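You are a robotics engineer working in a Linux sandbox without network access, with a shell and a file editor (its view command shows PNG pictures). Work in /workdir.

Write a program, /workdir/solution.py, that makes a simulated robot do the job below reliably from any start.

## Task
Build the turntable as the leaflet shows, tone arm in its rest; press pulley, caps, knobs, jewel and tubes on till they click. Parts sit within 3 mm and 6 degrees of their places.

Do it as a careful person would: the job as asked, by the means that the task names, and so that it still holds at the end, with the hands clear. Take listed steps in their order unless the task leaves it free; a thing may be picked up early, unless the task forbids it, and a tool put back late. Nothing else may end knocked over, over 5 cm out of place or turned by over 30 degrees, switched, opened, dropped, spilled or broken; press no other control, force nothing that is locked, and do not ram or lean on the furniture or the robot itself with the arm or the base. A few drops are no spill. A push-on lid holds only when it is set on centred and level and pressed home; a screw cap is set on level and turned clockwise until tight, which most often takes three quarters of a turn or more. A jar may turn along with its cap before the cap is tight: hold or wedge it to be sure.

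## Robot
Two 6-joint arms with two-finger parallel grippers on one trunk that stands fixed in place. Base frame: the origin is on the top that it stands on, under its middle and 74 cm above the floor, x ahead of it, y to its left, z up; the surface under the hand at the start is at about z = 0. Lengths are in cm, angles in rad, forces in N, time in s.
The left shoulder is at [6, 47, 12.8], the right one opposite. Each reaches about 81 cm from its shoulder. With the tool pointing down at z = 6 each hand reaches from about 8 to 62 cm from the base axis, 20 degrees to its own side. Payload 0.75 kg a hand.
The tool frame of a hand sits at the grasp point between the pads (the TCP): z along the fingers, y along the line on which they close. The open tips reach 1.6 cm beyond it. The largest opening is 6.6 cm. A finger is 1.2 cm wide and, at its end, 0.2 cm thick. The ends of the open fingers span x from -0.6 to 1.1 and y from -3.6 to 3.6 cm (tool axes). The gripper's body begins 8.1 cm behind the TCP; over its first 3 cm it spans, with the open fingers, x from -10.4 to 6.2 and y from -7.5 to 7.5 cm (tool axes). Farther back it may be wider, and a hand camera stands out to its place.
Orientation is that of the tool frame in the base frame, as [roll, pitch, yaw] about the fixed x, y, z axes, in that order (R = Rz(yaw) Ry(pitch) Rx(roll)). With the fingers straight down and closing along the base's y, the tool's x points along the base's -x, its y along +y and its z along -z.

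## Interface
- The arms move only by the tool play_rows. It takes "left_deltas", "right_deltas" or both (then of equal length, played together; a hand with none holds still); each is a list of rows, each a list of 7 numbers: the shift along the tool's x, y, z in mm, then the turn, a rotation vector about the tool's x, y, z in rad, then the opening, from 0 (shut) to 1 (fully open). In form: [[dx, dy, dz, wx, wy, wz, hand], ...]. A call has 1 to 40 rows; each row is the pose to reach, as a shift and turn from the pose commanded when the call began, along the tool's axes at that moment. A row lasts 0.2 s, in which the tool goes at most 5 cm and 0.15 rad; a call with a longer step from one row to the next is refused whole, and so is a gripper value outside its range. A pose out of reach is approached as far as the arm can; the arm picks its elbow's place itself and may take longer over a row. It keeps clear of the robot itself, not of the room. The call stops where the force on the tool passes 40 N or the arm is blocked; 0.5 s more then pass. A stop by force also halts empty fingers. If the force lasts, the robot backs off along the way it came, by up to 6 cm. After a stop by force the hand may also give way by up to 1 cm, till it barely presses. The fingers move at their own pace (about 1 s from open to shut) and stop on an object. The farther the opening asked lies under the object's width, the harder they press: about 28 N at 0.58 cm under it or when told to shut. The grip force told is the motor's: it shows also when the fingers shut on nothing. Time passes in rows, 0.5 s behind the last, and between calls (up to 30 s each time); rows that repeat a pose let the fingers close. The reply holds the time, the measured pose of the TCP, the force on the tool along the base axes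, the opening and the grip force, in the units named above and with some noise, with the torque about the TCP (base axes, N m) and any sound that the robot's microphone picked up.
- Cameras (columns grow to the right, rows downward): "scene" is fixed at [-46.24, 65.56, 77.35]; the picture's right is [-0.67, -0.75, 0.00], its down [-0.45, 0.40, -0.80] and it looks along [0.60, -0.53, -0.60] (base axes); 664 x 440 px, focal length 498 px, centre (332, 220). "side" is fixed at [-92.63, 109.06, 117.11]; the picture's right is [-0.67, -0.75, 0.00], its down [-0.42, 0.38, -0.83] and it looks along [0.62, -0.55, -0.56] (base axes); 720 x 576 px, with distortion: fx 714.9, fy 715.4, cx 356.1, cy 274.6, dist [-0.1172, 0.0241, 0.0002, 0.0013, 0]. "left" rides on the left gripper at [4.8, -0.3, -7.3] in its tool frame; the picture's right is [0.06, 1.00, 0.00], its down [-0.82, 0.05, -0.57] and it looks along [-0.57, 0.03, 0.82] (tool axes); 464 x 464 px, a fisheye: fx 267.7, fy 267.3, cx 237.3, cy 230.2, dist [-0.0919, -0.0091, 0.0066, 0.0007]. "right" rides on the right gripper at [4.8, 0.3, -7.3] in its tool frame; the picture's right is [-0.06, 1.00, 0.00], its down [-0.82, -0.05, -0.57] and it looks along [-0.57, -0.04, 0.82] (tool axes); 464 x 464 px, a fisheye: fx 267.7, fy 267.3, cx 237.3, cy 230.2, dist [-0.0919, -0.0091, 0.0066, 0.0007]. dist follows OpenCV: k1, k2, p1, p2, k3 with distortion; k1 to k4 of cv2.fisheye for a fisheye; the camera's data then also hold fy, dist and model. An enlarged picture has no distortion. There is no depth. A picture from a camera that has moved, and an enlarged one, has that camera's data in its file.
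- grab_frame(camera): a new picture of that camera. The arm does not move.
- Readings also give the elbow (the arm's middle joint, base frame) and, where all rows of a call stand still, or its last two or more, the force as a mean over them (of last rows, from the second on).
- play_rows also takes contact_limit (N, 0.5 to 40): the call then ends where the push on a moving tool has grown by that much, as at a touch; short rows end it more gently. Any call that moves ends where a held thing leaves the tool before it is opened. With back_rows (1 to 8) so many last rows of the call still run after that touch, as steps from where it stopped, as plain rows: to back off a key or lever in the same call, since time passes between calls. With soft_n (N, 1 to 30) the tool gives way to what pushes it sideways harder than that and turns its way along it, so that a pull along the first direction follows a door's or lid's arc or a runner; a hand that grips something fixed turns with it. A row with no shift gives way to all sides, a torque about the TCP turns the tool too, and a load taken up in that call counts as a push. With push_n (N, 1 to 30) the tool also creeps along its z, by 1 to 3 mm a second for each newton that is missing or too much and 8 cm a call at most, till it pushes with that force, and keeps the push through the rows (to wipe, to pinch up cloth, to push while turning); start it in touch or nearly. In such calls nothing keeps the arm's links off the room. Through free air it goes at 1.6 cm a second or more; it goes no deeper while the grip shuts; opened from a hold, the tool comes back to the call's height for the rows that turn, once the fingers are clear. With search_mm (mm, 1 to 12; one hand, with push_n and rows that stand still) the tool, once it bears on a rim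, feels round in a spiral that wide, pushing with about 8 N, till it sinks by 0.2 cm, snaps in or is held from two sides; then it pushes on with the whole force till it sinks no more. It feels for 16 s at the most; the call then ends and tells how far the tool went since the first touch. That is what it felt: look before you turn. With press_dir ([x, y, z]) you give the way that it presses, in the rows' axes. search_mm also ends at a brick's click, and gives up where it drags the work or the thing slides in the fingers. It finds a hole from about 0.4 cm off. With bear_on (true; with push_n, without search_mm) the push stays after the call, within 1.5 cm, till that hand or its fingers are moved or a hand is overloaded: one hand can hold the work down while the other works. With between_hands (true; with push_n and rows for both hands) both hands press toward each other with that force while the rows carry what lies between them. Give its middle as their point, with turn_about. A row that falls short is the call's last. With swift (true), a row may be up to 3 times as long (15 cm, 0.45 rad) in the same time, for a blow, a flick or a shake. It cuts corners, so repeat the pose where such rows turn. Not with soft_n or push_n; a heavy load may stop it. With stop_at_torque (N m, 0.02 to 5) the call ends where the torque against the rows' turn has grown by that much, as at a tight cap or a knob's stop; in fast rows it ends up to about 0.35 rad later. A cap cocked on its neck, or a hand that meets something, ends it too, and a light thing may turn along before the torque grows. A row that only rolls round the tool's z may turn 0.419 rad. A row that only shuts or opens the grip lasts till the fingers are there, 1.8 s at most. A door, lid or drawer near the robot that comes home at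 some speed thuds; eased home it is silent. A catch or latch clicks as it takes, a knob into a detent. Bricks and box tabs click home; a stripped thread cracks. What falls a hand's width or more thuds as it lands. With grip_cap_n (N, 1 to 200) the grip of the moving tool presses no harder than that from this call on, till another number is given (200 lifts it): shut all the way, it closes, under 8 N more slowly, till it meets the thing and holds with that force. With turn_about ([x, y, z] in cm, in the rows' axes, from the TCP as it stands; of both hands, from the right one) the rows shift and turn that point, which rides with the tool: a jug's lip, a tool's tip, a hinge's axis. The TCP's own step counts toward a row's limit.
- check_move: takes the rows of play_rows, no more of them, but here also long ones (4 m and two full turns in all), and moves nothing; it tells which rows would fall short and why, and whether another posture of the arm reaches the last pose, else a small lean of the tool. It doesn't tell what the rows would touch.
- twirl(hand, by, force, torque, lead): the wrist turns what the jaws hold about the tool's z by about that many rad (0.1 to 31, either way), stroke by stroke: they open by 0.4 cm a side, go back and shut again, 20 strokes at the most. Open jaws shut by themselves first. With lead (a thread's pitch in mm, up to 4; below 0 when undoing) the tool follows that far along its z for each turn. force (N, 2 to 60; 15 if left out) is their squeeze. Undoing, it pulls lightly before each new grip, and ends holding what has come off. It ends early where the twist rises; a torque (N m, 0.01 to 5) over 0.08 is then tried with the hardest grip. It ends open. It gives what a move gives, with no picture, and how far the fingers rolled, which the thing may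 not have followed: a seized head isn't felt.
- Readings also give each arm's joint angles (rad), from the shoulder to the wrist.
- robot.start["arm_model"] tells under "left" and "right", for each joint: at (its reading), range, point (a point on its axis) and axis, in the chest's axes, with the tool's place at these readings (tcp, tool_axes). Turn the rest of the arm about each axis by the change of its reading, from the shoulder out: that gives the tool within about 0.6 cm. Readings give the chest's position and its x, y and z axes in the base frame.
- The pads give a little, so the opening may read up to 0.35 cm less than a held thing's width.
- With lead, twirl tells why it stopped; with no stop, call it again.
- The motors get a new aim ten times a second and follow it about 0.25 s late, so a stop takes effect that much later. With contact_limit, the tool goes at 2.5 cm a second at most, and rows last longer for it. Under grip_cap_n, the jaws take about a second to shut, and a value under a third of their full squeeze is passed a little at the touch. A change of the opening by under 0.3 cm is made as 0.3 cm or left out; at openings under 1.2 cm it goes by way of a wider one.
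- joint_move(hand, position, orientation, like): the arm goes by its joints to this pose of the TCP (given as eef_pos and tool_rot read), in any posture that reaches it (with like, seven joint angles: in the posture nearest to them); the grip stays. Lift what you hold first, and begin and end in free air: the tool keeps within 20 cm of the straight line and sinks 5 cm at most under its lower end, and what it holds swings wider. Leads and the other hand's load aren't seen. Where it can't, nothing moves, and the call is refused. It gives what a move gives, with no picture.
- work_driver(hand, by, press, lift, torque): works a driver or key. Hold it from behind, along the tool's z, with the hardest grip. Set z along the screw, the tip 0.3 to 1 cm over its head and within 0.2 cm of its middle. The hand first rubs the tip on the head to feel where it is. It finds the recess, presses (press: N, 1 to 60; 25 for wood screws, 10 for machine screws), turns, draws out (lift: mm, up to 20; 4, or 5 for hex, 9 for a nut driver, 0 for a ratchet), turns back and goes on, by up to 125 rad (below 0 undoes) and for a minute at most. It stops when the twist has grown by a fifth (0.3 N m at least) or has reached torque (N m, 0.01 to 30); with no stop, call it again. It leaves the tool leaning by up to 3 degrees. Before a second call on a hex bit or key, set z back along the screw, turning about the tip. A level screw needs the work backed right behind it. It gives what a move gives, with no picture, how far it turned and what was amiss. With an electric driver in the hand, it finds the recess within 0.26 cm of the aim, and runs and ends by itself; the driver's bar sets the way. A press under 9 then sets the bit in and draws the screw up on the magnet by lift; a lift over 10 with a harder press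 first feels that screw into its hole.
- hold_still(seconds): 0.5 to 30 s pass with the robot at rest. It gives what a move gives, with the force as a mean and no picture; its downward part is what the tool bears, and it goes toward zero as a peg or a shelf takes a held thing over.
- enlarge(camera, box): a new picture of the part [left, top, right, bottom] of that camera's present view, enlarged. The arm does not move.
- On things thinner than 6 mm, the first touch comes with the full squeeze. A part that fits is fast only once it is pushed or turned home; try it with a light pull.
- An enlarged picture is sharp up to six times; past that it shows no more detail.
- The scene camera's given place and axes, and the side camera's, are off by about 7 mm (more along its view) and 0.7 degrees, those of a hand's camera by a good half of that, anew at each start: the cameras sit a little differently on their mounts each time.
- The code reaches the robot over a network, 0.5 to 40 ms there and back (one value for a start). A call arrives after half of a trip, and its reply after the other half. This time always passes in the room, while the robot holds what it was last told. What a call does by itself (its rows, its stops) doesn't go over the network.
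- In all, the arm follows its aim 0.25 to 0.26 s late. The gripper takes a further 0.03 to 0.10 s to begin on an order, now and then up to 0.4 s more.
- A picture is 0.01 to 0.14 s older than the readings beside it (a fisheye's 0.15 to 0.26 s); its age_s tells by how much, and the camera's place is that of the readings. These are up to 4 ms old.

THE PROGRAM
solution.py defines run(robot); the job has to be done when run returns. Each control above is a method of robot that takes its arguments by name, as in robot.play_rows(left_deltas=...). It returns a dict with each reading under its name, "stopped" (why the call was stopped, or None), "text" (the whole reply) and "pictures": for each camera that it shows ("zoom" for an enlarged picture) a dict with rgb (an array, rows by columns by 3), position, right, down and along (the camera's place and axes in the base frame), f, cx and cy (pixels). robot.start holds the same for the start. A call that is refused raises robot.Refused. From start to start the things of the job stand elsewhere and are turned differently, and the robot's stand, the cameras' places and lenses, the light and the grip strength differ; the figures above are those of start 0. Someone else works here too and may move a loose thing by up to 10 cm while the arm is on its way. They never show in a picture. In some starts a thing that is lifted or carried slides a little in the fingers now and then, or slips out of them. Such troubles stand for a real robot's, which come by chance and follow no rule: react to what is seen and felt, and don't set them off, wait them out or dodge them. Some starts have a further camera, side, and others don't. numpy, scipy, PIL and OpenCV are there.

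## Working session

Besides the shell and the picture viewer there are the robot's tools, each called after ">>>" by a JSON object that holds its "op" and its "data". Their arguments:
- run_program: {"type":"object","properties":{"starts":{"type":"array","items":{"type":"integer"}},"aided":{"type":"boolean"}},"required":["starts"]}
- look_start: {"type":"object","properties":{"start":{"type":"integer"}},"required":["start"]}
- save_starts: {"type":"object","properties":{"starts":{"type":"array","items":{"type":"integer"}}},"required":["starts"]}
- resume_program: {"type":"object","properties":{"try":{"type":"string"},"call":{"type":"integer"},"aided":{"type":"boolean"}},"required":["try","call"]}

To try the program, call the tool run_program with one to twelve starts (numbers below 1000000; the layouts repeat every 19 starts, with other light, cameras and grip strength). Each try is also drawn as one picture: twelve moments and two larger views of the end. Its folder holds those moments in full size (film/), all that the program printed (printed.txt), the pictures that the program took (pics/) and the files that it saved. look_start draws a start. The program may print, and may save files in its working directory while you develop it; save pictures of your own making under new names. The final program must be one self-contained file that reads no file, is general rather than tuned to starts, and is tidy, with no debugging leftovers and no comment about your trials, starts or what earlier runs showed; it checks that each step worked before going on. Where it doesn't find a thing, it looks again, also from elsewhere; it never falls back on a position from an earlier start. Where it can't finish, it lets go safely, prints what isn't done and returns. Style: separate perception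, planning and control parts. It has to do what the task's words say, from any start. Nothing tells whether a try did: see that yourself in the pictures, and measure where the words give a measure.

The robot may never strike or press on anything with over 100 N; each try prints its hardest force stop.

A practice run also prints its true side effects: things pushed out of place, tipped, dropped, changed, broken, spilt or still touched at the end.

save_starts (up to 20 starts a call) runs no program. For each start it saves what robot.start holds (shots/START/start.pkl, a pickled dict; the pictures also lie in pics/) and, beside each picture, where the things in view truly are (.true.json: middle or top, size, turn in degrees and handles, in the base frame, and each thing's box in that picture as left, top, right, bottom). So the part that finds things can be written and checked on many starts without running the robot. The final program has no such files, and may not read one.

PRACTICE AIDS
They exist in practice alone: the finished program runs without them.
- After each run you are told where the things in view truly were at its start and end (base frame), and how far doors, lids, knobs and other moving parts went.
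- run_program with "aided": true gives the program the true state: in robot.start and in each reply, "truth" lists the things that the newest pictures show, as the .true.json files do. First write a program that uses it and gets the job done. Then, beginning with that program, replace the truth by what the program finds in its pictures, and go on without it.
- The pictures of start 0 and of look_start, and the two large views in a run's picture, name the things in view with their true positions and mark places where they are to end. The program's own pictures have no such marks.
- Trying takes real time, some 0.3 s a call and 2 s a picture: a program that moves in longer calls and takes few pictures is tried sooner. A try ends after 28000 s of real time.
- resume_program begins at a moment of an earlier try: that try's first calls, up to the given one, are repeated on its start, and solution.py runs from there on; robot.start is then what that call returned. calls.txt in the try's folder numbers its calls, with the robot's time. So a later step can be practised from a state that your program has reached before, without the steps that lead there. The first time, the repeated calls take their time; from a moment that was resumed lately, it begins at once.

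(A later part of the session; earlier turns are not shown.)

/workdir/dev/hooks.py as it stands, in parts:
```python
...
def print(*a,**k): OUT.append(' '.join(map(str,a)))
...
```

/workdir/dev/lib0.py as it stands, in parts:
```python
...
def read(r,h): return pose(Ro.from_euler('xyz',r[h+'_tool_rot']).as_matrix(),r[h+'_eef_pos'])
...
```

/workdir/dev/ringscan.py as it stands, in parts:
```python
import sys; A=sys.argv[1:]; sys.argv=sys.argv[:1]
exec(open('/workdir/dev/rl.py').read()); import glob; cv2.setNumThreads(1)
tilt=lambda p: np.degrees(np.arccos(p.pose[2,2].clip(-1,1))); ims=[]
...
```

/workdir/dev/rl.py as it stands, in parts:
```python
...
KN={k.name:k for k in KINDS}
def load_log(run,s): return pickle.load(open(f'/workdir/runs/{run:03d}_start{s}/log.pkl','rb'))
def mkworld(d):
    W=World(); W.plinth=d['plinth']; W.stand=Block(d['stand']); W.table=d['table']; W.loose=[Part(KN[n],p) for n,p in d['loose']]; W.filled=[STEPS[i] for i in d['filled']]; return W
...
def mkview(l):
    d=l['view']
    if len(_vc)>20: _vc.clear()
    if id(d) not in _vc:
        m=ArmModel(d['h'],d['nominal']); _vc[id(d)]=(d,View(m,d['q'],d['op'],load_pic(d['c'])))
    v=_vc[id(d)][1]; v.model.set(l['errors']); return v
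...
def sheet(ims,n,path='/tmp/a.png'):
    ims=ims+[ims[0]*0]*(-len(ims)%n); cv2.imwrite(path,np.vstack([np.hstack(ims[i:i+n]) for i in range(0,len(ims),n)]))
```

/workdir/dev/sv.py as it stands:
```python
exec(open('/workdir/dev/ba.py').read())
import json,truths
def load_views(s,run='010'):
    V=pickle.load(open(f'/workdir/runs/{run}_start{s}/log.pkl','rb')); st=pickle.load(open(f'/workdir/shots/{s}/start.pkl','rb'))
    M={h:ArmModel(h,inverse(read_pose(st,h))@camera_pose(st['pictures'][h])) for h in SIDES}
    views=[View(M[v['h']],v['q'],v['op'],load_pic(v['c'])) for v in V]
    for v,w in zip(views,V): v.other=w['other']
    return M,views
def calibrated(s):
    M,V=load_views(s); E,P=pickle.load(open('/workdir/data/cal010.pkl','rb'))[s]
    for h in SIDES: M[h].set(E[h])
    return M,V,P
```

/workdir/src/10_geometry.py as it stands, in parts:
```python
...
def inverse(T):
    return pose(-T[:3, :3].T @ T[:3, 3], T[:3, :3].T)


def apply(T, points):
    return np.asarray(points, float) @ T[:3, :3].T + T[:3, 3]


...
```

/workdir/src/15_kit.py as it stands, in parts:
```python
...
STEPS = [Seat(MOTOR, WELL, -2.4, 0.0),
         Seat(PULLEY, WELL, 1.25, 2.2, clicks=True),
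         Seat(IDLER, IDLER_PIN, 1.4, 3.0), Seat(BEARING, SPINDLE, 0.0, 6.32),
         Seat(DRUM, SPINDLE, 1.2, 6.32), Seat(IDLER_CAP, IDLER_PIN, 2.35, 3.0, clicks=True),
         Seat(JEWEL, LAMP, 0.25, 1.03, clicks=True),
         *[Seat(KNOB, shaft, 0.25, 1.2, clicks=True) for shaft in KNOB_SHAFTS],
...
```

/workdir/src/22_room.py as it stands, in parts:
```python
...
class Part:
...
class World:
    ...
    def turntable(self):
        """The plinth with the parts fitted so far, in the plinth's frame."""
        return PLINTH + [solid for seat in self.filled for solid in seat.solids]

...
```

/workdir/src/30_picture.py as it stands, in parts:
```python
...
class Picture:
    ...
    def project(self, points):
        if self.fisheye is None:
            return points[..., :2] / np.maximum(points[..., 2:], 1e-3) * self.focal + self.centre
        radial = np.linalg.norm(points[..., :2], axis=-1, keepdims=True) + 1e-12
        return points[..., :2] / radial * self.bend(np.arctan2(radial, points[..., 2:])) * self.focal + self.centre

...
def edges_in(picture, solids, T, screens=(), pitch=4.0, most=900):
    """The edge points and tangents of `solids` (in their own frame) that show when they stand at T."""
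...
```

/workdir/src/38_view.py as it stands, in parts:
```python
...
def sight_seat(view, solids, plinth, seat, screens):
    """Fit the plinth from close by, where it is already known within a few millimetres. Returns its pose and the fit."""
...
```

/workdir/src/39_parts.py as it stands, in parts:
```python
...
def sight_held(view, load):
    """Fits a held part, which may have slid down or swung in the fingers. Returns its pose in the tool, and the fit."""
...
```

```bash
cd /workdir && cat > /tmp/t2.py <<'E'
exec(open('/workdir/dev/rl.py').read())
ims=[]
for s,step in((53,14),(59,11)):
  L=load_log(41,s)
  for i,l in enumerate(L):
    if l['what']=='look' and l.get('phase')=='insert' and l['step']==step and l['load']:
        v=mkview(l); W=mkworld(l['world']); seat=STEPS[step]
        load=Part(KN[l['load'][0]],l['load'][1]); load.pose=sight_held(v,load)[0]
        screens=[v.hand,(load.solids,inverse(v.model.camera))]
        pl,fit=sight_seat(v,W.turntable(),W.plinth,seat,screens)
        print(s,l['n'],round(fit.support,2),fit.count,((pl@seat.pose-W.plinth@seat.pose)[:3,3]).round(2))
        im=np.clip(v.picture.rgb[...,::-1],0,255).astype(np.uint8).copy(); T=inverse(v.camera)@pl
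        for u in v.picture.project(apply(T,edges_in(v.picture,W.turntable(),T,screens)[0])): cv2.circle(im,tuple(np.round(u).astype(int).tolist()),0,(0,255,255),-1)
        ims.append(im)
sheet(ims[:8],4)
E
python3 /tmp/t2.py
```

```text
53 408 0.77 13 [-0.06 -0.26 -0.03]
53 420 0.0 0 [0. 0. 0.]
53 422 0.0 0 [-0. -0.  0.]
53 452 0.58 71 [ 0.07 -0.    0.02]
59 321 0.29 900 [0.34 0.32 0.15]
59 323 0.55 169 [0.44 0.43 0.03]
59 346 0.65 900 [0.23 0.25 0.28]
```

View /tmp/a.png

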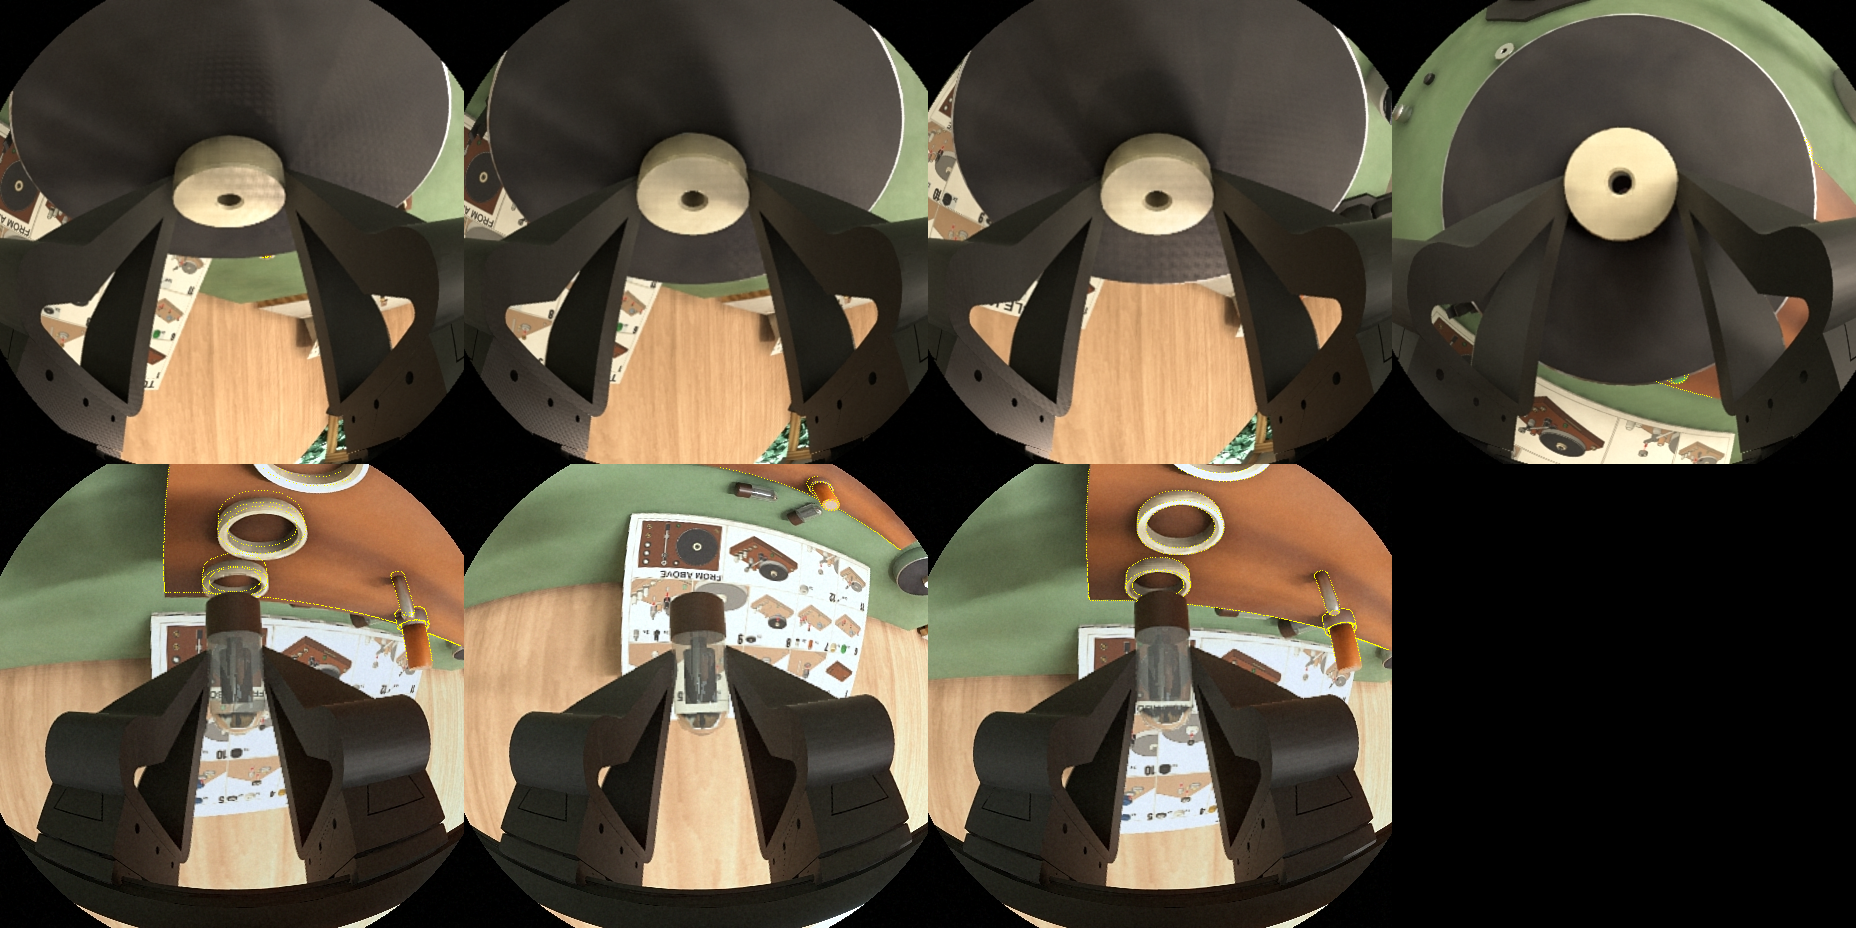

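```bash
cd /workdir && cat > /tmp/t3.py <<'E'
import sys; A=sys.argv[1:]; sys.argv=sys.argv[:1]
exec(open('/workdir/dev/rl.py').read()); cv2.setNumThreads(1)
out=[]
for r,ss in ((int(A[0]),range(int(A[1]),int(A[2]))),):
 for s in ss:
  L=load_log(r,s)
  for i,l in enumerate(L):
    if l['what']=='look' and l.get('phase') in('insert','poke') and (l['load'] or l['phase']=='poke'):
        v=mkview(l); W=mkworld(l['world']); seat=STEPS[l['step']]; screens=[v.hand]; held=None
        if l['load']:
            load=Part(KN[l['load'][0]],l['load'][1]); h,f=sight_held(v,load)
            if f.support>0.25: load.pose=h
            screens.append((load.solids,inverse(v.model.camera))); held=(load.kind.name,load.pose)
        pl,fit=sight_seat(v,W.turntable(),W.plinth,seat,screens)
        out.append(dict(r=r,s=s,l=l,held=held,sup=fit.support,count=fit.count,d=(pl@seat.pose-W.plinth@seat.pose)[:3,3]))
pickle.dump(out,open(f'/workdir/data/seat{A[0]}.pkl','wb'))
E
export OMP_NUM_THREADS=1 OPENBLAS_NUM_THREADS=1; time (python3 /tmp/t3.py 37 36 48 & python3 /tmp/t3.py 41 48 60; wait)
python3 - <<'E'
import pickle,numpy as np
D=sum((pickle.load(open(f'/workdir/data/seat{r}.pkl','rb')) for r in(37,41)),[])
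print(len(D))
P=[d for d in D if d['l']['step']==14]; N=[d for d in D if d['l']['step']!=14]
for d in P: print(d['s'],d['l']['view']['h'][0],round(d['sup'],2),d['count'],d['d'].round(2),end=' | ')
print(); S=np.array([d['sup'] for d in N]); print(np.sort(S)[:25].round(2),np.median(S))
X=np.array([d['d'] for d in N]); print(X.mean(0),X.std(0),np.abs(X).max(0))
E
for d in runs/037_* runs/041_*; do echo -n "$(basename $d): "; awk '/^14 platter/{f=1} /^15 /{f=0} f&&/ down/{printf "%s ; ", $0}' $d/dev.txt | cut -c1-210; echo; done | grep -v '^$'
```

```text
584
36 l 0.76 82 [-0.01 -0.36 -0.06] | 36 l 0.73 113 [ 0.06  0.03 -0.04] | 37 l 0.76 54 [ 0.02 -0.   -0.05] | 38 l 0.37 80 [-0.04 -0.09  0.  ] | 39 l 0.63 225 [-0.04 -0.25 -0.05] | 40 l 0.6 279 [-0.22 -0.42 -0.03] | 41 l 0.59 106 [-0.04 -0.41 -0.04] | 42 l 0.76 38 [ 0.02 -0.   -0.01] | 43 l 0.66 153 [-0.2  -0.17 -0.02] | 44 l 0.54 245 [ 0.15 -0.42 -0.01] | 44 l 0.54 235 [ 0.23 -0.34 -0.03] | 45 l 0.81 45 [ 0.01 -0.   -0.02] | 46 l 0.47 36 [-0.05 -0.09  0.  ] | 47 l 0.64 269 [ 0.12 -0.13  0.04] | 48 l 0.79 52 [-0.04  0.   -0.07] | 49 l 0.72 75 [-0.08  0.06 -0.07] | 50 l 0.76 69 [-0.12  0.09 -0.07] | 51 l 0.56 48 [0.03 0.05 0.02] | 52 l 0.56 313 [ 0.07 -0.24 -0.02] | 53 r 0.77 13 [-0.06 -0.26 -0.03] | 53 r 0.0 0 [0. 0. 0.] | 53 r 0.0 0 [-0. -0.  0.] | 53 r 0.58 71 [ 0.07 -0.    0.02] | 54 l 0.47 218 [0.16 0.03 0.02] | 54 l 0.48 196 [0.05 0.11 0.03] | 55 l 0.79 62 [-0.   -0.   -0.06] | 56 l 0.78 57 [-0.02 -0.   -0.04] | 57 l 0.52 7 [-0.06 -0.   -0.  ] | 58 l 0.53 244 [-0.01 -0.17 -0.02] | 59 l 0.58 278 [-0.11 -0.31 -0.06] | 
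[0.29 0.35 0.39 0.41 0.42 0.43 0.44 0.44 0.44 0.44 0.44 0.45 0.45 0.45
 0.45 0.46 0.46 0.46 0.46 0.47 0.47 0.47 0.48 0.48 0.48] 0.576759796313286
[ 0.0078187  -0.01642075  0.02632903] [0.12826555 0.09908088 0.0729966 ] [0.65618345 0.52860928 0.36506495]
037_start36:  down [-0.02, -0.03, 2.9] [2.63, 2.63] [0.07, -0.25] ;  down [-0.06, -0.1, 2.97] [2.0, 0.65, 0.1] [-0.02, -0.04] ; 
037_start37:  down [-0.01, -0.05, 2.95] [1.94, 0.65, 0.04] [-0.02, -0.03] ; 
037_start38:  down [-0.02, 0.05, 2.84] [2.01, 0.75, 0.0] [0.03, 0.01] ; 
037_start39:  down [0.03, 0.02, 3.06] [2.04, 0.79, 0.08] [0.04, 0.23] ; 
037_start40:  down [0.02, 0.05, 2.9] [2.47, 1.66, 0.28, 0.15] [0.08, 0.21] ; 
037_start41:  down [0.03, -0.0, 2.88] [1.96, 0.66, 0.06] [0.02, 0.19] ; 
037_start42:  down [-0.04, -0.02, 2.87] [2.13, 0.85, 0.02] [0.07, -0.05] ; 
037_start43:  down [0.03, 0.13, 2.64] [1.18, 0.01] [0.06, 0.06] ; 
037_start44:  down [0.03, -0.03, 2.9] [2.68, 2.68] [0.03, -0.12] ;  down [-0.03, 0.06, 2.75] [2.1, 0.83, 0.07] [0.11, 0.19] ; 
037_start45:  down [-0.06, 0.03, 2.82] [1.97, 0.67, 0.05] [-0.02, 0.04] ; 
037_start46:  down [-0.13, 0.23, 2.61] [2.03, 0.12] [-0.02, 0.13] ; 
037_start47:  down [-0.05, 0.01, 2.81] [2.0, 0.74, 0.12] [-0.08, -0.01] ; 
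041_start48:  down [-0.04, 0.06, 2.81] [2.03, 0.73, 0.04] [-0.01, -0.04] ; 
041_start49:  down [-0.01, -0.03, 2.86] [2.11, 0.72, 0.02] [0.04, -0.1] ; 
041_start50:  down [0.02, 0.02, 2.79] [2.06, 0.9, 0.02] [0.11, -0.13] ; 
041_start51:  down [-0.08, 0.03, 2.9] [2.08, 0.48, 0.08] [-0.08, 0.04] ; 
041_start52:  down [-0.04, 0.02, 2.81] [2.16, 0.59, 0.08] [0.02, 0.25] ; 
041_start53:  down [-0.0, -0.03, 2.81] [2.42, 2.24, 2.12, 2.02] [0.04, 0.17] ;  down [-0.06, -0.03, 2.91] [2.01, 0.54, 0.22] [-0.04, 0.06] ; 
041_start54:  down [0.12, 0.39, 2.62] [2.62, 2.62] [0.15, 0.11] ;  down [0.04, 0.0, 2.96] [1.98, 0.76, 0.02] [-0.11, -0.14] ; 
041_start55:  down [-0.03, 0.05, 2.8] [2.04, 0.68, 0.07] [0.01, -0.04] ; 
041_start56:  down [0.01, -0.01, 2.83] [2.07, 0.78, 0.03] [0.02, -0.04] ; 
041_start57:  down [-0.04, 0.1, 2.81] [2.06, 0.82, 0.04] [-0.05, 0.02] ; 
041_start58:  down [0.01, 0.08, 2.64] [2.34, 1.38, 0.2] [0.08, 0.15] ; 
041_start59:  down [-0.04, -0.03, 2.9] [2.52, 1.36, 0.05] [-0.3, 0.09] ; 
real	1m34.609s
user	2m51.457s
sys	0m0.768s
```

```bash
cd /workdir && python3 - <<'E'
import pickle,numpy as np,re
D=sum((pickle.load(open(f'/workdir/data/seat{r}.pkl','rb')) for r in(37,41)),[])
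for s in range(36,60):
    txt=open(f'runs/{37 if s<48 else 41:03d}_start{s}/dev.txt').read(); sec=txt[txt.index('14 platter'):txt.index('15 spindle')]
    drift=eval(re.findall(r' down .* (\[[^\]]*\])\n',sec)[-1]); mv=re.findall(r'move +(\w+) \d+ (-?\d+) up seat',sec)[-1]
    g=lambda k:[d for d in D if d['s']==s and d['l']['step']==k][-1]
    p=g(14); print(s,mv,p['count'],'d',p['d'][:2].round(2),'end',(p['d'][:2]+drift).round(2),*[(g(k)['l']['view']['h'][0],g(k)['d'][:2].round(2).tolist()) for k in(3,4,15)])
E
```

```text
36 ('left', '0') 113 d [0.06 0.03] end [ 0.04 -0.01] ('l', [0.01, 0.02]) ('l', [0.01, 0.0]) ('l', [0.02, -0.0])
37 ('left', '0') 54 d [ 0.02 -0.  ] end [-0.   -0.03] ('l', [0.01, -0.02]) ('l', [0.03, -0.03]) ('l', [0.02, -0.03])
38 ('left', '0') 80 d [-0.04 -0.09] end [-0.01 -0.08] ('l', [-0.01, -0.06]) ('l', [-0.01, -0.07]) ('l', [-0.03, -0.1])
39 ('left', '0') 225 d [-0.04 -0.25] end [-0.   -0.02] ('l', [-0.03, 0.0]) ('l', [-0.03, -0.01]) ('l', [-0.02, -0.0])
40 ('left', '0') 279 d [-0.22 -0.42] end [-0.14 -0.21] ('l', [-0.06, 0.06]) ('l', [0.01, -0.05]) ('l', [-0.13, -0.22])
41 ('left', '0') 106 d [-0.04 -0.41] end [-0.02 -0.22] ('l', [-0.03, -0.05]) ('l', [-0.04, -0.07]) ('l', [-0.02, -0.23])
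42 ('left', '0') 38 d [ 0.02 -0.  ] end [ 0.09 -0.05] ('l', [0.1, -0.03]) ('l', [0.12, -0.02]) ('l', [0.1, -0.03])
43 ('left', '12') 153 d [-0.2  -0.17] end [-0.14 -0.11] ('l', [-0.03, -0.04]) ('l', [-0.01, -0.06]) ('r', [-0.08, -0.03])
44 ('left', '0') 235 d [ 0.23 -0.34] end [ 0.34 -0.15] ('l', [0.33, -0.12]) ('l', [0.36, -0.12]) ('l', [0.35, -0.18])
45 ('left', '0') 45 d [ 0.01 -0.  ] end [-0.01  0.04] ('l', [-0.01, 0.01]) ('l', [-0.01, 0.01]) ('l', [0.02, 0.04])
46 ('left', '0') 36 d [-0.05 -0.09] end [-0.07  0.04] ('l', [-0.02, 0.03]) ('l', [-0.02, -0.01]) ('l', [-0.05, -0.02])
47 ('left', '-12') 269 d [ 0.12 -0.13] end [ 0.04 -0.14] ('l', [0.01, -0.14]) ('l', [0.03, -0.1]) ('l', [0.02, -0.15])
48 ('left', '0') 52 d [-0.04  0.  ] end [-0.05 -0.04] ('l', [-0.01, -0.01]) ('l', [-0.0, 0.0]) ('l', [-0.04, -0.06])
49 ('left', '0') 75 d [-0.08  0.06] end [-0.04 -0.04] ('l', [-0.09, -0.01]) ('l', [-0.05, 0.03]) ('l', [-0.04, 0.02])
50 ('left', '0') 69 d [-0.12  0.09] end [-0.01 -0.04] ('l', [-0.06, -0.0]) ('l', [-0.03, -0.0]) ('l', [0.02, -0.0])
51 ('left', '0') 48 d [0.03 0.05] end [-0.05  0.09] ('l', [-0.05, -0.02]) ('l', [-0.0, -0.02]) ('r', [-0.03, 0.12])
52 ('left', '0') 313 d [ 0.07 -0.24] end [0.09 0.01] ('l', [0.11, 0.02]) ('l', [0.1, 0.01]) ('r', [-0.11, -0.01])
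53 ('right', '-30') 71 d [ 0.07 -0.  ] end [0.03 0.06] ('r', [0.04, 0.09]) ('r', [0.03, 0.1]) ('r', [0.01, 0.0])
54 ('left', '12') 196 d [0.05 0.11] end [-0.06 -0.03] ('l', [-0.09, -0.0]) ('l', [0.03, -0.06]) ('r', [-0.05, 0.08])
55 ('left', '0') 62 d [-0. -0.] end [ 0.01 -0.04] ('l', [-0.0, -0.04]) ('l', [-0.0, -0.05]) ('l', [-0.0, -0.07])
56 ('left', '0') 57 d [-0.02 -0.  ] end [-0.   -0.04] ('l', [-0.01, 0.0]) ('l', [-0.01, -0.02]) ('l', [0.01, -0.05])
57 ('left', '0') 7 d [-0.06 -0.  ] end [-0.11  0.02] ('l', [-0.04, -0.01]) ('l', [-0.05, -0.03]) ('l', [-0.1, -0.02])
58 ('left', '0') 244 d [-0.01 -0.17] end [ 0.07 -0.02] ('l', [0.0, 0.0]) ('l', [0.02, 0.02]) ('r', [-0.08, -0.04])
59 ('left', '0') 278 d [-0.11 -0.31] end [-0.41 -0.22] ('l', [-0.02, -0.03]) ('l', [-0.0, 0.01]) ('r', [-0.43, 0.26])
```

```bash
cd /workdir && cat src/60_control.py src/65_rig.py
```

```text
# =============================================================================
# Control: driving one arm
# =============================================================================

# How far (degrees) a joint's aim must lead it to move it forward or backward, and the same per N m of load.
LEAD_FORWARD = np.radians([[0.28, 0.08, -0.15, 0.14, 0.2, 0.37], [0.0, -0.055, 0.0, -0.9, -1.0, 0.0]])
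LEAD_BACKWARD = np.radians([[-0.28, -0.31, -1.13, -0.14, -0.08, -0.37], [0.0, -0.18, 0.0, -0.9, -1.0, 0.0]])
JOINT_TOLERANCE = np.radians([0.05, 0.05, 0.07, 0.1, 0.1, 0.25])
TRIM_LIMIT = np.radians([0.4, 0.7, 0.7, 1.2, 0.8, 1.0])


class Trouble(Exception):
    """Something did not go as planned, and is worth another attempt."""


class Defeat(Exception):
    """The job cannot go on."""


def bridged(side, start, end):
    """Joint angles from `start` (left out) to `end` in steps that a row can make."""
    step = difference(tool_pose(side, end), tool_pose(side, start))
    if np.linalg.norm(step[:3]) < 4.7 and np.linalg.norm(step[3:]) < 0.14:
        return [end]
    return bridged(side, start, (start + end) / 2) + bridged(side, (start + end) / 2, end)


def unwound(rows):
    """The rows with turns that grow on past half a turn, rather than flip over there."""
    for before, row in zip(rows, rows[1:]):
        turn = np.array(row[3:6])
        row[3:6] = min(turn, turn - 2 * math.pi * unit(turn), key=lambda way: math.dist(way, before[3:6])).tolist()
    return rows


class Arm:
    """Drives an arm by its joints, making up for their friction and sag. Poses given and returned are true ones."""

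    def __init__(self, robot, side, model):
        self.robot, self.side, self.model = robot, side, model
        self.aim = None
        self.aim_known = False
        self.jaws = 1.0
        self.load = None         # the part that the fingers should hold, with its pose in the tool's frame
        self.load_width = 0.0
        self.clicked = False
        self.trim = np.zeros((2, 6))
        self.note(robot.start)

    def note(self, reply):
        self.read = joints_for(self.side, read_pose(reply, self.side))
        self.opening = reply[f"{self.side}_opening"]
        self.force = np.linalg.norm(reply[f"{self.side}_contact_force"])
        self.clicked |= any(sound in reply["text"].partition("heard:")[2] for sound in ("snap", "click"))

    @property
    def joints(self):
        return self.model.true_joints(self.read)

    @property
    def pose(self):
        return tool_pose(self.side, self.joints)

    @property
    def holds(self):
        return self.load is not None and abs(self.opening + 0.1 - self.load_width) < 0.35

    def lead(self, q, forward):
        load = gravity_load(self.side, q)
        return np.where(forward, LEAD_FORWARD[0] + LEAD_FORWARD[1] * load + self.trim[0],
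                        LEAD_BACKWARD[0] + LEAD_BACKWARD[1] * load + self.trim[1])

    def send(self, control, **arguments):
        try:
            reply = control(**arguments)
        except self.robot.Refused as refusal:
            raise Trouble(f"the {self.side} arm refused a move ({refusal})") from refusal
        self.note(reply)
        return reply

    def jump(self, q):
        """Goes to these joint readings in the robot's own way, which also makes the arm's aim known."""
        T = tool_pose(self.side, q)
        flip = -1.0 if self.side == "left" else 1.0
        like = [flip * q[0], q[1], 0.0, q[2], flip * q[3], q[4], flip * q[5]]
        self.send(self.robot.joint_move, hand=self.side, position=T[:3, 3].tolist(), like=np.array(like).tolist(),
                  orientation=Rotation.from_matrix(T[:3, :3]).as_euler("xyz").tolist())
        self.aim, self.aim_known = q.copy(), True

    def rows_to(self, aims, jaws):
        back = inverse(tool_pose(self.side, self.aim))
        steps = [back @ tool_pose(self.side, aim) for aim in aims]
        return [(10 * step[:3, 3]).tolist() + rotvec(step[:3, :3]).tolist() + [jaws] for step in steps]

    def play(self, aims):
        aims = [q for a, b in zip([self.aim, *aims], aims) for q in bridged(self.side, a, b)]
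        for first in range(0, len(aims), 40):
            batch = aims[first:first + 40]
            reply = self.send(self.robot.play_rows, **{f"{self.side}_deltas": self.rows_to(batch, self.jaws)})
            self.aim = batch[-1]
            stopped = reply["stopped"] or "as far as the arm can" in reply["text"]
            if stopped:
                self.aim, self.aim_known = self.read.copy(), False
            if self.load and not self.holds:
                raise Trouble(f"the {self.side} hand does not hold the part")
            if stopped:
                raise Trouble(f"the {self.side} arm was stopped")

    def follow(self, path, rest=1, free=True):
        """Runs through true joint angles, a row each. In `free` air, what the joints miss trims their leads."""
        at, aim, aims = self.read, self.aim, []
        way = np.zeros(6, int)
        for q in map(self.model.read_joints, path):
            moves, forward = np.abs(q - at) > JOINT_TOLERANCE, q > at
            aim, at = np.where(moves, q + self.lead(q, forward), aim), np.where(moves, q, at)
            way = np.where(moves, np.where(forward, 1, -1), way)
            aims.append(aim)
        self.play(aims + [aim] * rest)
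        if free and self.aim_known and self.read[2] > 0.75:
            miss = np.clip(at - self.read, -TRIM_LIMIT, TRIM_LIMIT)
            self.trim = np.clip(self.trim + 0.45 * miss * [way > 0, way < 0], -TRIM_LIMIT, TRIM_LIMIT)

    def reach(self, *poses, speed=2.0, **options):
        """Takes the tool through these poses in straight lines."""
        poses = [self.pose, *poses]
        path = [self.joints] + [q for a, b in zip(poses, poses[1:]) for q in straight(self.side, a, b)]
        self.follow(paced(self.side, path, speed), **options)

    def settle(self, goal, aside, along):
        """Corrects the tool till it is near enough to the goal, sideways and in height."""
        for _ in range(4):
            miss = difference(goal, self.pose)
            if np.linalg.norm(miss[:2]) < aside and abs(miss[2]) < along and abs(miss[5]) < 0.012:
                break
            self.follow([joints_for(self.side, goal)])

    def press(self, tool, point, force, wiggle=0.0):
        """Pushes straight down at a point, with the tool drawn towards a pose. A side force may circle meanwhile."""
        q = self.model.read_joints(joints_for(self.side, tool))
        sinking = joints_for(self.side, shifted(tool, -0.5 * UP)) > joints_for(self.side, tool)
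        pushes = [-force * UP]
        if wiggle:
            pushes += [rot_z(k * math.pi / 3) @ [wiggle, 0.0, -force] for k in range(7)] + pushes
        aims = [q + self.lead(q, sinking) + wind_up(self.side, self.joints, push, point) for push in pushes]
        self.play(self.ramp(aims[0]) + aims)

    def relax(self):
        """Takes the load off the joints, leaving the tool where it is."""
        self.play(self.ramp(self.read + (self.lead(self.read, True) + self.lead(self.read, False)) / 2))

    def ramp(self, aim):
        return list(np.linspace(self.aim, aim, 2 + int(np.abs(aim - self.aim).max() / 0.03))[1:])

    def set_jaws(self, opening):
        self.jaws, self.load = opening / FULL_OPENING, None
        self.play([self.aim])

    def grasp(self, load, width):
        """Shuts the fingers and checks that they have met something of this width."""
        self.set_jaws(0.0)
        self.load, self.load_width = load, width
        self.play([self.aim])


class Rig:
    """Both arms with their cameras. One arm works at a time, while the other is parked."""

    def __init__(self, robot, world):
        self.robot, self.world = robot, world
        start = robot.start
        self.models = {side: ArmModel(side, inverse(read_pose(start, side)) @ camera_pose(start["pictures"][side]))
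                       for side in SIDES}
        self.arms = {side: Arm(robot, side, self.models[side]) for side in SIDES}
        self.working = None
        self.answers = {}      # what the robot has said about reaching poses

    def begin(self):
        for side in sorted(SIDES, key=lambda side: -abs(self.arms[side].pose[1, 3])):
            self.arms[side].jump(parking(side))

    def listen(self):
        for arm in self.arms.values():
            arm.clicked = False

    @property
    def clicked(self):
        """Whether there has been a click since the robot began to listen."""
        return any(arm.clicked for arm in self.arms.values())

    def obstacles(self, side, without=None):
        return Obstacles(side, self.world, without)

    def scenery(self, side, without=None):
        """The known solids that may stand in the way of this arm's camera."""
        return self.world.furniture() + BASE_PLATES + self.world.things(without) + other_arm(side)

    def use(self, side):
        """Parks any other arm that has been working, and returns this one."""
        if self.working not in (None, side):
            self.travel(self.working, parking(self.working))
        self.working = side
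        return self.arms.get(side)

    def in_reach(self, side, tool, opening):
        """Whether the robot lets the tool go there; near its own body it is asked."""
        arm, q, hull = self.arms[side], joints_for(side, tool), bare_hull(opening)
        if not within_limits(arm.model.read_joints(q), 0.04):
            return False
        if (q[2] < 2.72 and base_margin(side, apply(tool, hull.guarded)) > 2.5
                and nearest(MAST, apply(tool, hull.points), 2.0) >= 2.0):
            return True
        key = side, *np.round(q, 3), opening
        if key not in self.answers:
            self.use(None)
            descent = rising(side, tool, 16.0)[::-1]
            path = [*np.linspace(arm.joints, descent[0], 16)[1:], *descent[1:]]
            rows = unwound(arm.rows_to([arm.model.read_joints(q) for q in path], opening / FULL_OPENING))
            try:
                answer = self.robot.check_move(**{f"{side}_deltas": rows})["text"]
                self.answers[key] = "reaches the last pose" not in answer
            except self.robot.Refused:
                return base_margin(side, apply(tool, hull.guarded)) > 0.5
        return self.answers[key]

    def travel(self, side, goal):
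        arm = self.use(side)
        if not arm.aim_known:
            arm.reach(raised(side, arm.pose, max(arm.pose[2, 3] + 3.0, 16.0)))
            arm.jump(arm.read)
        hull = Hull(max(arm.opening, arm.jaws * FULL_OPENING), arm.load.solids if arm.load else ())
        path = route(self.obstacles(side), arm.joints, goal, hull)
        if path is None:
            raise Trouble(f"no clear way for the {side} arm")
        arm.follow(paced(side, path), rest=2)
        miss = np.linalg.norm(difference(arm.pose, tool_pose(side, goal))[:3])
        if miss > 4.0:
            arm.jump(arm.read)
            raise Trouble(f"the {side} arm has not come where it was sent")
        if miss > 0.8:
            arm.jump(arm.aim)
            arm.follow([goal], rest=2)

    def look(self, side):
        arm = self.arms[side]
        picture = Picture(self.robot.grab_frame(camera=side)["pictures"][side])
        return View(arm.model, arm.read, arm.opening, picture)

    def zoom(self, view, point, radius):
        """An enlarged picture of a ball about a point of the base frame. The arm must not have moved since the view."""
        local = apply(inverse(view.camera), point)
        size = view.picture.size[0]
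        half = np.clip(1.1 * radius * view.picture.scale(local), size / 12, size / 2)
        middle = np.clip(view.picture.project(local), half, size - half)
        box = np.round([*(middle - half), *(middle + half)]).astype(int).tolist()
        return Picture(self.robot.enlarge(camera=view.side, box=box)["pictures"]["zoom"])
```

```bash
cd /workdir && cat src/50_routes.py src/22_room.py
```

```text
# =============================================================================
# Planning: clearance, routes and viewpoints
# =============================================================================

CRUISE_GAP = 2.0      # kept from everything between two places
LOWEST_CRUISE = 7.0   # of the empty hand above the table, which clears any part that is not where it was seen
LONGEST_REACH = 59.6  # from the shoulder to the wrist
EASY_BEND = 2.09      # of the wrist, well short of its stop


class Hull:
    """What moves with the tool, in its frame: the fingers, the hand's body and any load."""

    BODY_POINTS = np.concatenate([solid.surface(1.5) for solid in HAND_BODY])
    GUARDED_BODY = np.concatenate([solid.edges(None, 1.0)[0] for solid in HAND_BODY[::2]])     # what the robot watches

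    def __init__(self, opening, load=()):
        self.near = fingers(round(opening, 1)) + list(load)
        self.points = np.concatenate([self.BODY_POINTS] + [solid.surface(0.6) for solid in self.near])
        self.guarded = np.concatenate([self.GUARDED_BODY] + [solid.corners for solid in self.near[:4]])
        self.loaded = bool(load)


@functools.lru_cache(maxsize=64)
def bare_hull(opening):
    return Hull(opening)


class Obstacles:
    """All that one arm must keep clear of. Gaps are counted from the nearest that is safe for each kind of thing."""

    FOOTING = 0.3     # the fingertips may come this much nearer to what they reach down to
    MARGIN = 0.8      # by which the furniture may be nearer than it is thought to be

    def __init__(self, side, world, without=None):
        things = world.things(without)
        self.side, self.table = side, world.table
        self.points = np.concatenate([np.zeros((0, 3))] + [solid.surface(0.3) for solid in things if solid.slim])
        self.broad = moved([solid for solid in things if not solid.slim] + BASE_PLATES, pose(-self.FOOTING * UP))
        self.furniture = world.furniture() + other_arm(side)
        self.finger_margin = self.MARGIN
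        if without is not None:     # where the part is, the furniture is not
            self.finger_margin = nearest(self.furniture, apply(without.pose, without.kind.points), self.MARGIN)

    def from_walls(self, points):
        (_, back), (right, left) = self.table
        return min(back - points[:, 0].max(), left - points[:, 1].max(), points[:, 1].min() - right)

    def gap(self, q, hull, most=CRUISE_GAP):
        """The clearance of the arm at these joint angles, up to `most`."""
        _, joints, T = joint_frames(self.side, q)
        hand = apply(T, hull.points)
        knee = SHOULDER[self.side] + 30.0 * rot_z(q[0]) @ rot_y(q[1])[:, 2]
        links = np.array([knee, *np.linspace(joints[2], joints[3], 6)])
        most = min(most, hand[:, 2].min() + self.FOOTING, self.from_walls(hand) - 1.0, self.from_walls(links) - 2.5)
        most = min(most, base_margin(self.side, apply(T, hull.guarded)) + 0.7)
        for points, margin in zip(np.split(hand, [len(hull.BODY_POINTS)]), (self.MARGIN, self.finger_margin)):
            most = nearest(self.furniture, points, most + margin) - margin
        most = nearest(self.furniture + self.broad, links, most + 4.0) - 4.0
        most = nearest(self.broad, hand, most)
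        points = apply(inverse(T), self.points[np.abs(self.points - T[:3, 3]).max(1) < 24])
        most = nearest(hull.near, points, most)
        return nearest(HAND_BODY, points, most + 0.5) - 0.5


def straight(side, start, end, step=1.0):
    """Joint angles along a straight move of the tool, without its start."""
    whole = difference(end, start)
    count = max(1, math.ceil(np.linalg.norm(whole[:3]) / step), math.ceil(np.linalg.norm(whole[3:]) / 0.05))
    return [joints_for(side, nudged(start, whole * k / count)) for k in range(1, count + 1)]


def raised(side, T, height, widest=math.inf):
    """T brought up to this height. It sets out in the plane between the fingers, slants away from the arm's base
    if that is near, and is drawn in as far as the arm's length, the bend of its wrist or `widest` asks."""
    most_bend = max(joints_for(side, T)[4] + 0.005, EASY_BEND)
    rise, away = max(height - T[2, 3], 0.0), (T[:3, 3] - SHOULDER[side]) * [1, 1, 0]
    edgewise = unit(np.cross(T[:3, 1], UP))
    slant = np.clip(min(0.7 * rise, 2 * (15.0 - np.linalg.norm(away))), 0.0, 4.0) * (T[2, 3] < 10.0)
    sideways = T[:3, 1] * [-1, -1, 0] * T[2, 1] / max(1 - T[2, 1] ** 2, 0.4) * min(rise, 1.5)
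    T = shifted(T, UP * rise + sideways + edgewise * (edgewise @ unit(away)) * slant)
    wrist = T[:3, 3] - WRIST_TO_TOOL * T[:3, 2] - SHOULDER[side]
    out = math.hypot(wrist[0], wrist[1])
    allowed = min(out, widest, math.sqrt(max(LONGEST_REACH ** 2 - wrist[2] ** 2, 1.0)))
    for left in np.arange(allowed, 0.0, -0.25):
        drawn_in = shifted(T, wrist * [1, 1, 0] * (left / out - 1))
        if joints_for(side, drawn_in)[4] < most_bend:
            return drawn_in
    return T


def rising(side, T, height):
    """Joint angles from T up to this height."""
    knee = raised(side, T, min(height, T[2, 3] + 5.0))
    return [joints_for(side, T)] + straight(side, T, knee) + straight(side, knee, raised(side, T, height))


def route(obstacles, start, goal, hull):
    """Joint angles from `start` straight up, across at the least height that is clear, and straight down to `goal`."""
    side = obstacles.side
    ends = tool_pose(side, start), tool_pose(side, goal)
    lowest = min(T[2, 3] for T in ends)
    if not hull.loaded and np.linalg.norm((ends[0] - ends[1])[:2, 3]) > 3.0:
        lowest = max(lowest, *(T[2, 3] - apply(T, hull.points)[:, 2].min() + LOWEST_CRUISE for T in ends))
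    options = [(height, widest) for widest in (math.inf, 42.0, 30.0) for height in np.arange(lowest, 36.0, 2.0)]
    options.sort(key=lambda option: option[0] + max(60.0 - option[1], 0.0) / 3)
    slack = 0.01 + np.max([[0.04, 0.0, 0.1, 0.04, 0.0, 0.04], *np.subtract([start, goal], JOINT_HIGH),
                           *np.subtract(JOINT_LOW, [start, goal])], 0)
    best = (-math.inf, None)
    for height, widest in options:
        rises = [rising(side, T, height) for T in ends]
        turns = [joints_for(side, raised(side, T, height, widest)) for T in ends]
        corners = [rises[0][-1], *turns, rises[1][-1]]
        across = [q for a, b in zip(corners, corners[1:]) for q in swing(side, a, b)]
        if not all(within_limits(q, slack) for q in rises[0] + turns + rises[1]):
            continue
        least = CRUISE_GAP
        for q in across[::-2] + [corners[0]]:
            least = obstacles.gap(q, hull, least)
            if least <= best[0]:
                break
        else:
            best = least, rises[0] + across + rises[1][::-1]
            if least > CRUISE_GAP - 1e-6:
                break
    return best[1] if best[0] > 0.2 else None


def swing(side, start, end):
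    """Joint angles from `start` (left out) to `end`, all joints moving evenly."""
    count = math.ceil(np.abs((end - start) * [40, 40, 30, 14, 14, 8]).max() + 1e-9)
    return list(np.linspace(start, end, count + 1)[1:])


def paced(side, path, speed=3.6):
    """The path in rows of at most `speed` cm that start and end gently."""
    poses = [tool_pose(side, q) for q in path]
    steps = [difference(b, a) for a, b in zip(poses, poses[1:])]
    along = np.cumsum([0.0] + [max(np.linalg.norm(step[:3]), 31 * np.linalg.norm(step[3:])) for step in steps])
    first, last, step = [0.0], [along[-1]], speed / 8
    while last[-1] - first[-1] > 2 * step:
        last.append(last[-1] - step)
        first.append(first[-1] + step)
        step = min(step * 1.8, speed)
    if last[-1] - first[-1] > step:
        first.append((first[-1] + last[-1]) / 2)
    return list(np.stack([np.interp(first[1:] + last[::-1], along, angles) for angles in np.transpose(path)], 1))


def parking(side):
    heading = -0.15 if side == "left" else 0.15
    return joints_for(side, hand_down(SHOULDER[side] * [1, 1, 0] + rot_z(heading) @ [25.0, 0.0, 27.0], heading))


def other_arm(side):
    """The solids of the other arm, which is parked while this one works."""
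    other = SIDES[side == "left"]
    return whole_arm(other, parking(other))


def viewpoints(obstacles, camera, target, distances, leans=(-0.25, 0.0, 0.2, 0.4, 0.6), rolls=(0, 90, -90, 160, -160)):
    """Joint angles at which the hand's camera has `target` in the clear part of its picture."""
    side, hull = obstacles.side, bare_hull(FULL_OPENING)
    for distance, lean, roll in itertools.product(distances, leans, rolls):
        turn = hand_down(target, heading_to(side, target), lean)[:3, :3] @ rot_z(math.radians(roll))
        q = joints_for(side, pose(target - turn @ (camera[:3, 3] + distance * unit(np.array([-0.15, 0.0, 1.0]))), turn))
        if within_limits(q) and q[2] < 2.55 and obstacles.gap(q, hull) > CRUISE_GAP - 1e-6:
            yield q


class Coverage:
    """How badly each place on the table still needs to be looked at."""

    def __init__(self, world, about=None):
        self.world = world
        self.cells = level_grid(((-6.0, 72.0), TABLE_AREA[1]), 2.0, 1.0)
        if about is None:
            self.need = np.where(inside(self.cells, ((1.0, 62.0), (-66.0, 72.0))), 1.0, 0.1)
        else:
            self.need = 0.003 + np.exp(-((self.cells - about)[..., :2] ** 2).sum(-1) / 300)
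        self.tried = []

    def open_need(self):
        flat = self.cells.reshape(-1, 3)
        taken = np.min([solid.distance(flat - 0.7 * UP) for solid in self.world.furniture() + BASE_PLATES
                        + self.world.things()], 0) < 0.0
        return self.need * ~taken.reshape(self.need.shape) * inside(self.cells, self.world.table, 3.0)

    def quality(self, view, q, solids):
        """How well each cell would show to the camera of `view` at these joint angles, 0 to 1."""
        camera = tool_pose(view.side, q) @ view.model.camera
        to_eye = camera[:3, 3] - self.cells
        worth = np.clip(4 * unit(to_eye)[..., 2] - 2.3, 0, 1) * np.clip((66 - np.linalg.norm(to_eye, axis=-1)) / 15, 0, 1)
        worth *= view.sample(~widened(~view.clear, 12), self.cells, camera) * view.picture.shows(
            apply(inverse(camera), self.cells), 14.0)
        worth[worth > 0] *= ~hidden_by(solids, camera[:3, 3], self.cells[worth > 0] - 0.9 * UP)
        return worth

    def best_view(self, views, obstacles, scenery):
        """The arm and joint angles for the next look. The arguments hold, by arm, any view of its camera,
        its obstacles and the solids that may stand in its camera's way."""
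        need = self.open_need()
        target = self.cells[np.unravel_index(np.argmax(cv2.GaussianBlur(need, (0, 0), 3)), need.shape)]
        options = []
        for side in SIDES:
            for q in viewpoints(obstacles[side], views[side].model.camera, target, (40.0, 28.0)):
                seen_before = sum(side == other and np.abs(q - past).max() < 0.3 for other, past in self.tried)
                options.append(((need * self.quality(views[side], q, scenery[side])).sum() / 4 ** seen_before, side, q))
        self.need *= 1 - 0.3 * np.exp(-((self.cells - target) ** 2).sum(-1) / 100)
        if not options:
            return None
        self.tried.append(max(options, key=lambda option: option[0])[1:])
        return self.tried[-1]

    def strike(self, view, solids, unknown):
        """Takes off what the view has shown, but for the places of the spots that are still unknown."""
        self.need *= 1 - 0.97 * self.quality(view, view.model.true_joints(view.read), solids)
        for spot in unknown:
            close = np.linalg.norm(self.cells - spot.point, axis=-1) < 3.0
            self.need[close] = np.maximum(self.need[close], 3.0 / len(self.tried))


# =============================================================================
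# The room: what else stands on the table, and where everything is
# =============================================================================

MAST = [Lathe([(5.0, 0.0), (5.0, 4.8), (3.8, 4.8), (3.8, 9.5)]), rod((0, 0, 8), (-19, 0, 60), 2.6)]
LEAFLET_STAND = Block([(x, y, z) for y in (-21.2, 21.2) for x, z in ((0, 0), (0, 0.5), (14.9, 26.3), (19.5, 0))])
UNSEEN_STAND = Block([(x, y, z) for y in (-45.0, 45.0) for x, z in ((45, 0), (60, 26.3), (65, 0))])
TABLE_AREA = ((-10.0, 76.0), (-86.0, 86.0))     # the table lies within this
SAFE_AREA = ((-4.0, 66.0), (-56.0, 68.0))      # and no wall stands within this


def arm_base(side):
    x, y, _ = SHOULDER[side]
    return [post(x, y, [(7.5, 0.0), (7.5, 7.5), (5.5, 7.5), (5.5, 15.5)]), box((x - 20, x), (y - 7, y + 7), (0, 6))]


def base_margin(side, points):
    """How far these points of a hand stay outside the space that the robot keeps free about that arm's base."""
    radii = np.interp(points[:, 2], [0, 3, 6, 9, 12, 15, 18, 24], [9.4, 10.8, 12.0, 9.6, 7.3, 8.2, 8.6, 4.5])
    return (np.linalg.norm((points - SHOULDER[side])[:, :2], axis=1) - radii).min()


BASE_PLATES = [post(x, y, [(10.9, -1.0), (10.9, 0.6)]) for x, y, _ in SHOULDER.values()]


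def arm_links(side, q):
    shoulder, elbow, wrist = joint_frames(side, q)[1][1:4]
    knee = shoulder + 30.0 * rot_z(q[0]) @ rot_y(q[1])[:, 2]
    return [rod(shoulder, knee, 3.8), rod(knee - 0.5 * (elbow - knee), elbow, 3.8), rod(elbow, wrist, 3.8)]


def whole_arm(side, q):
    return arm_links(side, q) + moved(fingers(FULL_OPENING) + HAND_BODY, tool_pose(side, q))


@dataclass(eq=False)
class Part:
    kind: Kind
    pose: np.ndarray
    confirmed: bool = False     # views from several sides agree on it
    can_wait: bool = False      # it is in the way of nothing, and will still be in reach when it is due

    @property
    def solids(self):
        return moved(self.kind.solids, self.pose)

    @property
    def centre(self):
        return apply(self.pose, self.kind.centre)

    @property
    def level(self):
        """The height of what it rests on."""
        lowest = apply(self.pose, self.kind.points)[:, 2].min()
        return next((level for level in (0.0, DECK_HEIGHT) if abs(lowest - level) < 0.6), lowest)

    def matches(self, other):
        """Whether this is the same part in the same place."""
        return self.kind is other.kind and math.dist(self.centre, other.centre) < 0.7

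    def lies_like(self, other):
        """Whether this is a part of the same kind in much the same posture."""
        alike = np.diag(self.pose[:3, :3].T @ other.pose[:3, :3])
        axis = abs(alike[2]) if self.kind.reversible else alike[2]
        return self.kind is other.kind and min(axis, (1.0, alike[0], abs(alike[0]))[self.kind.turns]) > 0.85


class World:
    """What is known of the table and the things on it."""

    def __init__(self):
        self.plinth = None
        self.stand = UNSEEN_STAND
        self.table = SAFE_AREA
        self.loose = []      # parts that lie about
        self.filled = []     # seats that have their part
        self.clicked = []    # seats whose part has been heard to click
        self.missed = []     # parts that the fingers did not get where they had been seen

    def is_done(self, seat):
        return seat in self.filled and (seat in self.clicked or not seat.clicks)

    def vacate(self, seat):
        self.filled = [other for other in self.filled if other is not seat]
        self.clicked = [other for other in self.clicked if other is not seat]

    def furniture(self):
        return [self.stand, *MAST, *arm_base("left"), *arm_base("right")]

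    def turntable(self):
        """The plinth with the parts fitted so far, in the plinth's frame."""
        return PLINTH + [solid for seat in self.filled for solid in seat.solids]

    def things(self, without=None):
        """The turntable and the loose parts, in the base frame."""
        solids = [] if self.plinth is None else moved(self.turntable(), self.plinth)
        return solids + [solid for part in self.loose if part is not without for solid in part.solids]

    def beyond_deck(self, points):
        """How far points lie outside the deck, seen from above."""
        return (np.abs(apply(inverse(self.plinth), points)[..., :2]) - DECK_CORNER).max(-1)

    def outward(self, point):
        """The level direction from the nearest point of the deck to a point beside it."""
        local = apply(inverse(self.plinth), point)[:2]
        return self.plinth[:3, :2] @ unit(local - np.clip(local, -DECK_CORNER, DECK_CORNER))

    def tiles(self):
        """Points within 5 cm of all the places where a part would not stand out against the table:
        on the deck, along the plinth's foot, and on the platter."""
        deck = [(x, y, 0.0) for x in (-12.6, -4.2, 4.2, 12.6) for y in (-7.2, 0.0, 7.2)]
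        foot = [(x, y, -DECK_HEIGHT) for x in (-18.0, -9.0, 0.0, 9.0, 18.0) for y in (-12.0, -4.0, 4.0, 12.0)
                if abs(x) > DECK_CORNER[0] or abs(y) > DECK_CORNER[1]]
        mat = np.array([(x, y, MAT_HEIGHT) for x in (-4.5, 4.5) for y in (-4.5, 4.5)])
        platters = [self.plinth @ seat.pose for seat in self.filled if seat.kind is PLATTER]
        platters += [part.pose for part in self.loose if part.kind is PLATTER]
        return np.concatenate([apply(self.plinth, np.array(deck + foot)), *(apply(T, mat) for T in platters)])

    def has_room_for(self, part):
        """Whether the part can be there without cutting into what is known, or hanging in the air."""
        points, beneath = apply(part.pose, part.kind.points), np.array([[*part.centre[:2], part.level]])
        return (nearest(self.things(), points, 0.0) > -0.6 and nearest(self.furniture(), part.centre[None], 0.1) > 0.0
                and (part.level < 1.5 or nearest(self.things(), beneath, 9.0) < 0.4 + 0.2 * part.kind.extent))

    def trust_in(self, part):
        """1, less for each vain attempt to take this part in this place, the more so in this posture."""
        return math.prod(0.88 if part.lies_like(other) else 0.94 for other in self.missed if part.matches(other))

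    def missing(self):
        """The kinds of the parts that are neither fitted nor known to lie somewhere, one entry a part."""
        kinds = [seat.kind for seat in STEPS if seat not in self.filled]
        for part in self.loose:
            if part.kind in kinds:
                kinds.remove(part.kind)
        return kinds

    def when_due(self, kind, tidied):
        """This world as it will be when the last part of a kind is due, and that part's seat.
        Unless `tidied`, the parts that are fitted by then also still lie about."""
        later = copy.copy(self)
        seat = [seat for seat in STEPS if seat.kind is kind][-1]
        later.filled = STEPS[:STEPS.index(seat)]
        later.loose = [part for part in self.loose if not tidied or KINDS.index(part.kind) >= KINDS.index(kind)]
        return later, seat

    def take_note(self, part):
        """Enters a sighted part. Returns whether that told anything new."""
        for known in self.loose:
            if known.kind is part.kind and np.linalg.norm(known.centre - part.centre) < 1.8:
                known.pose = part.pose
                return False
        if part.kind not in self.missing():
            return False
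        self.loose.append(part)
        return True
```

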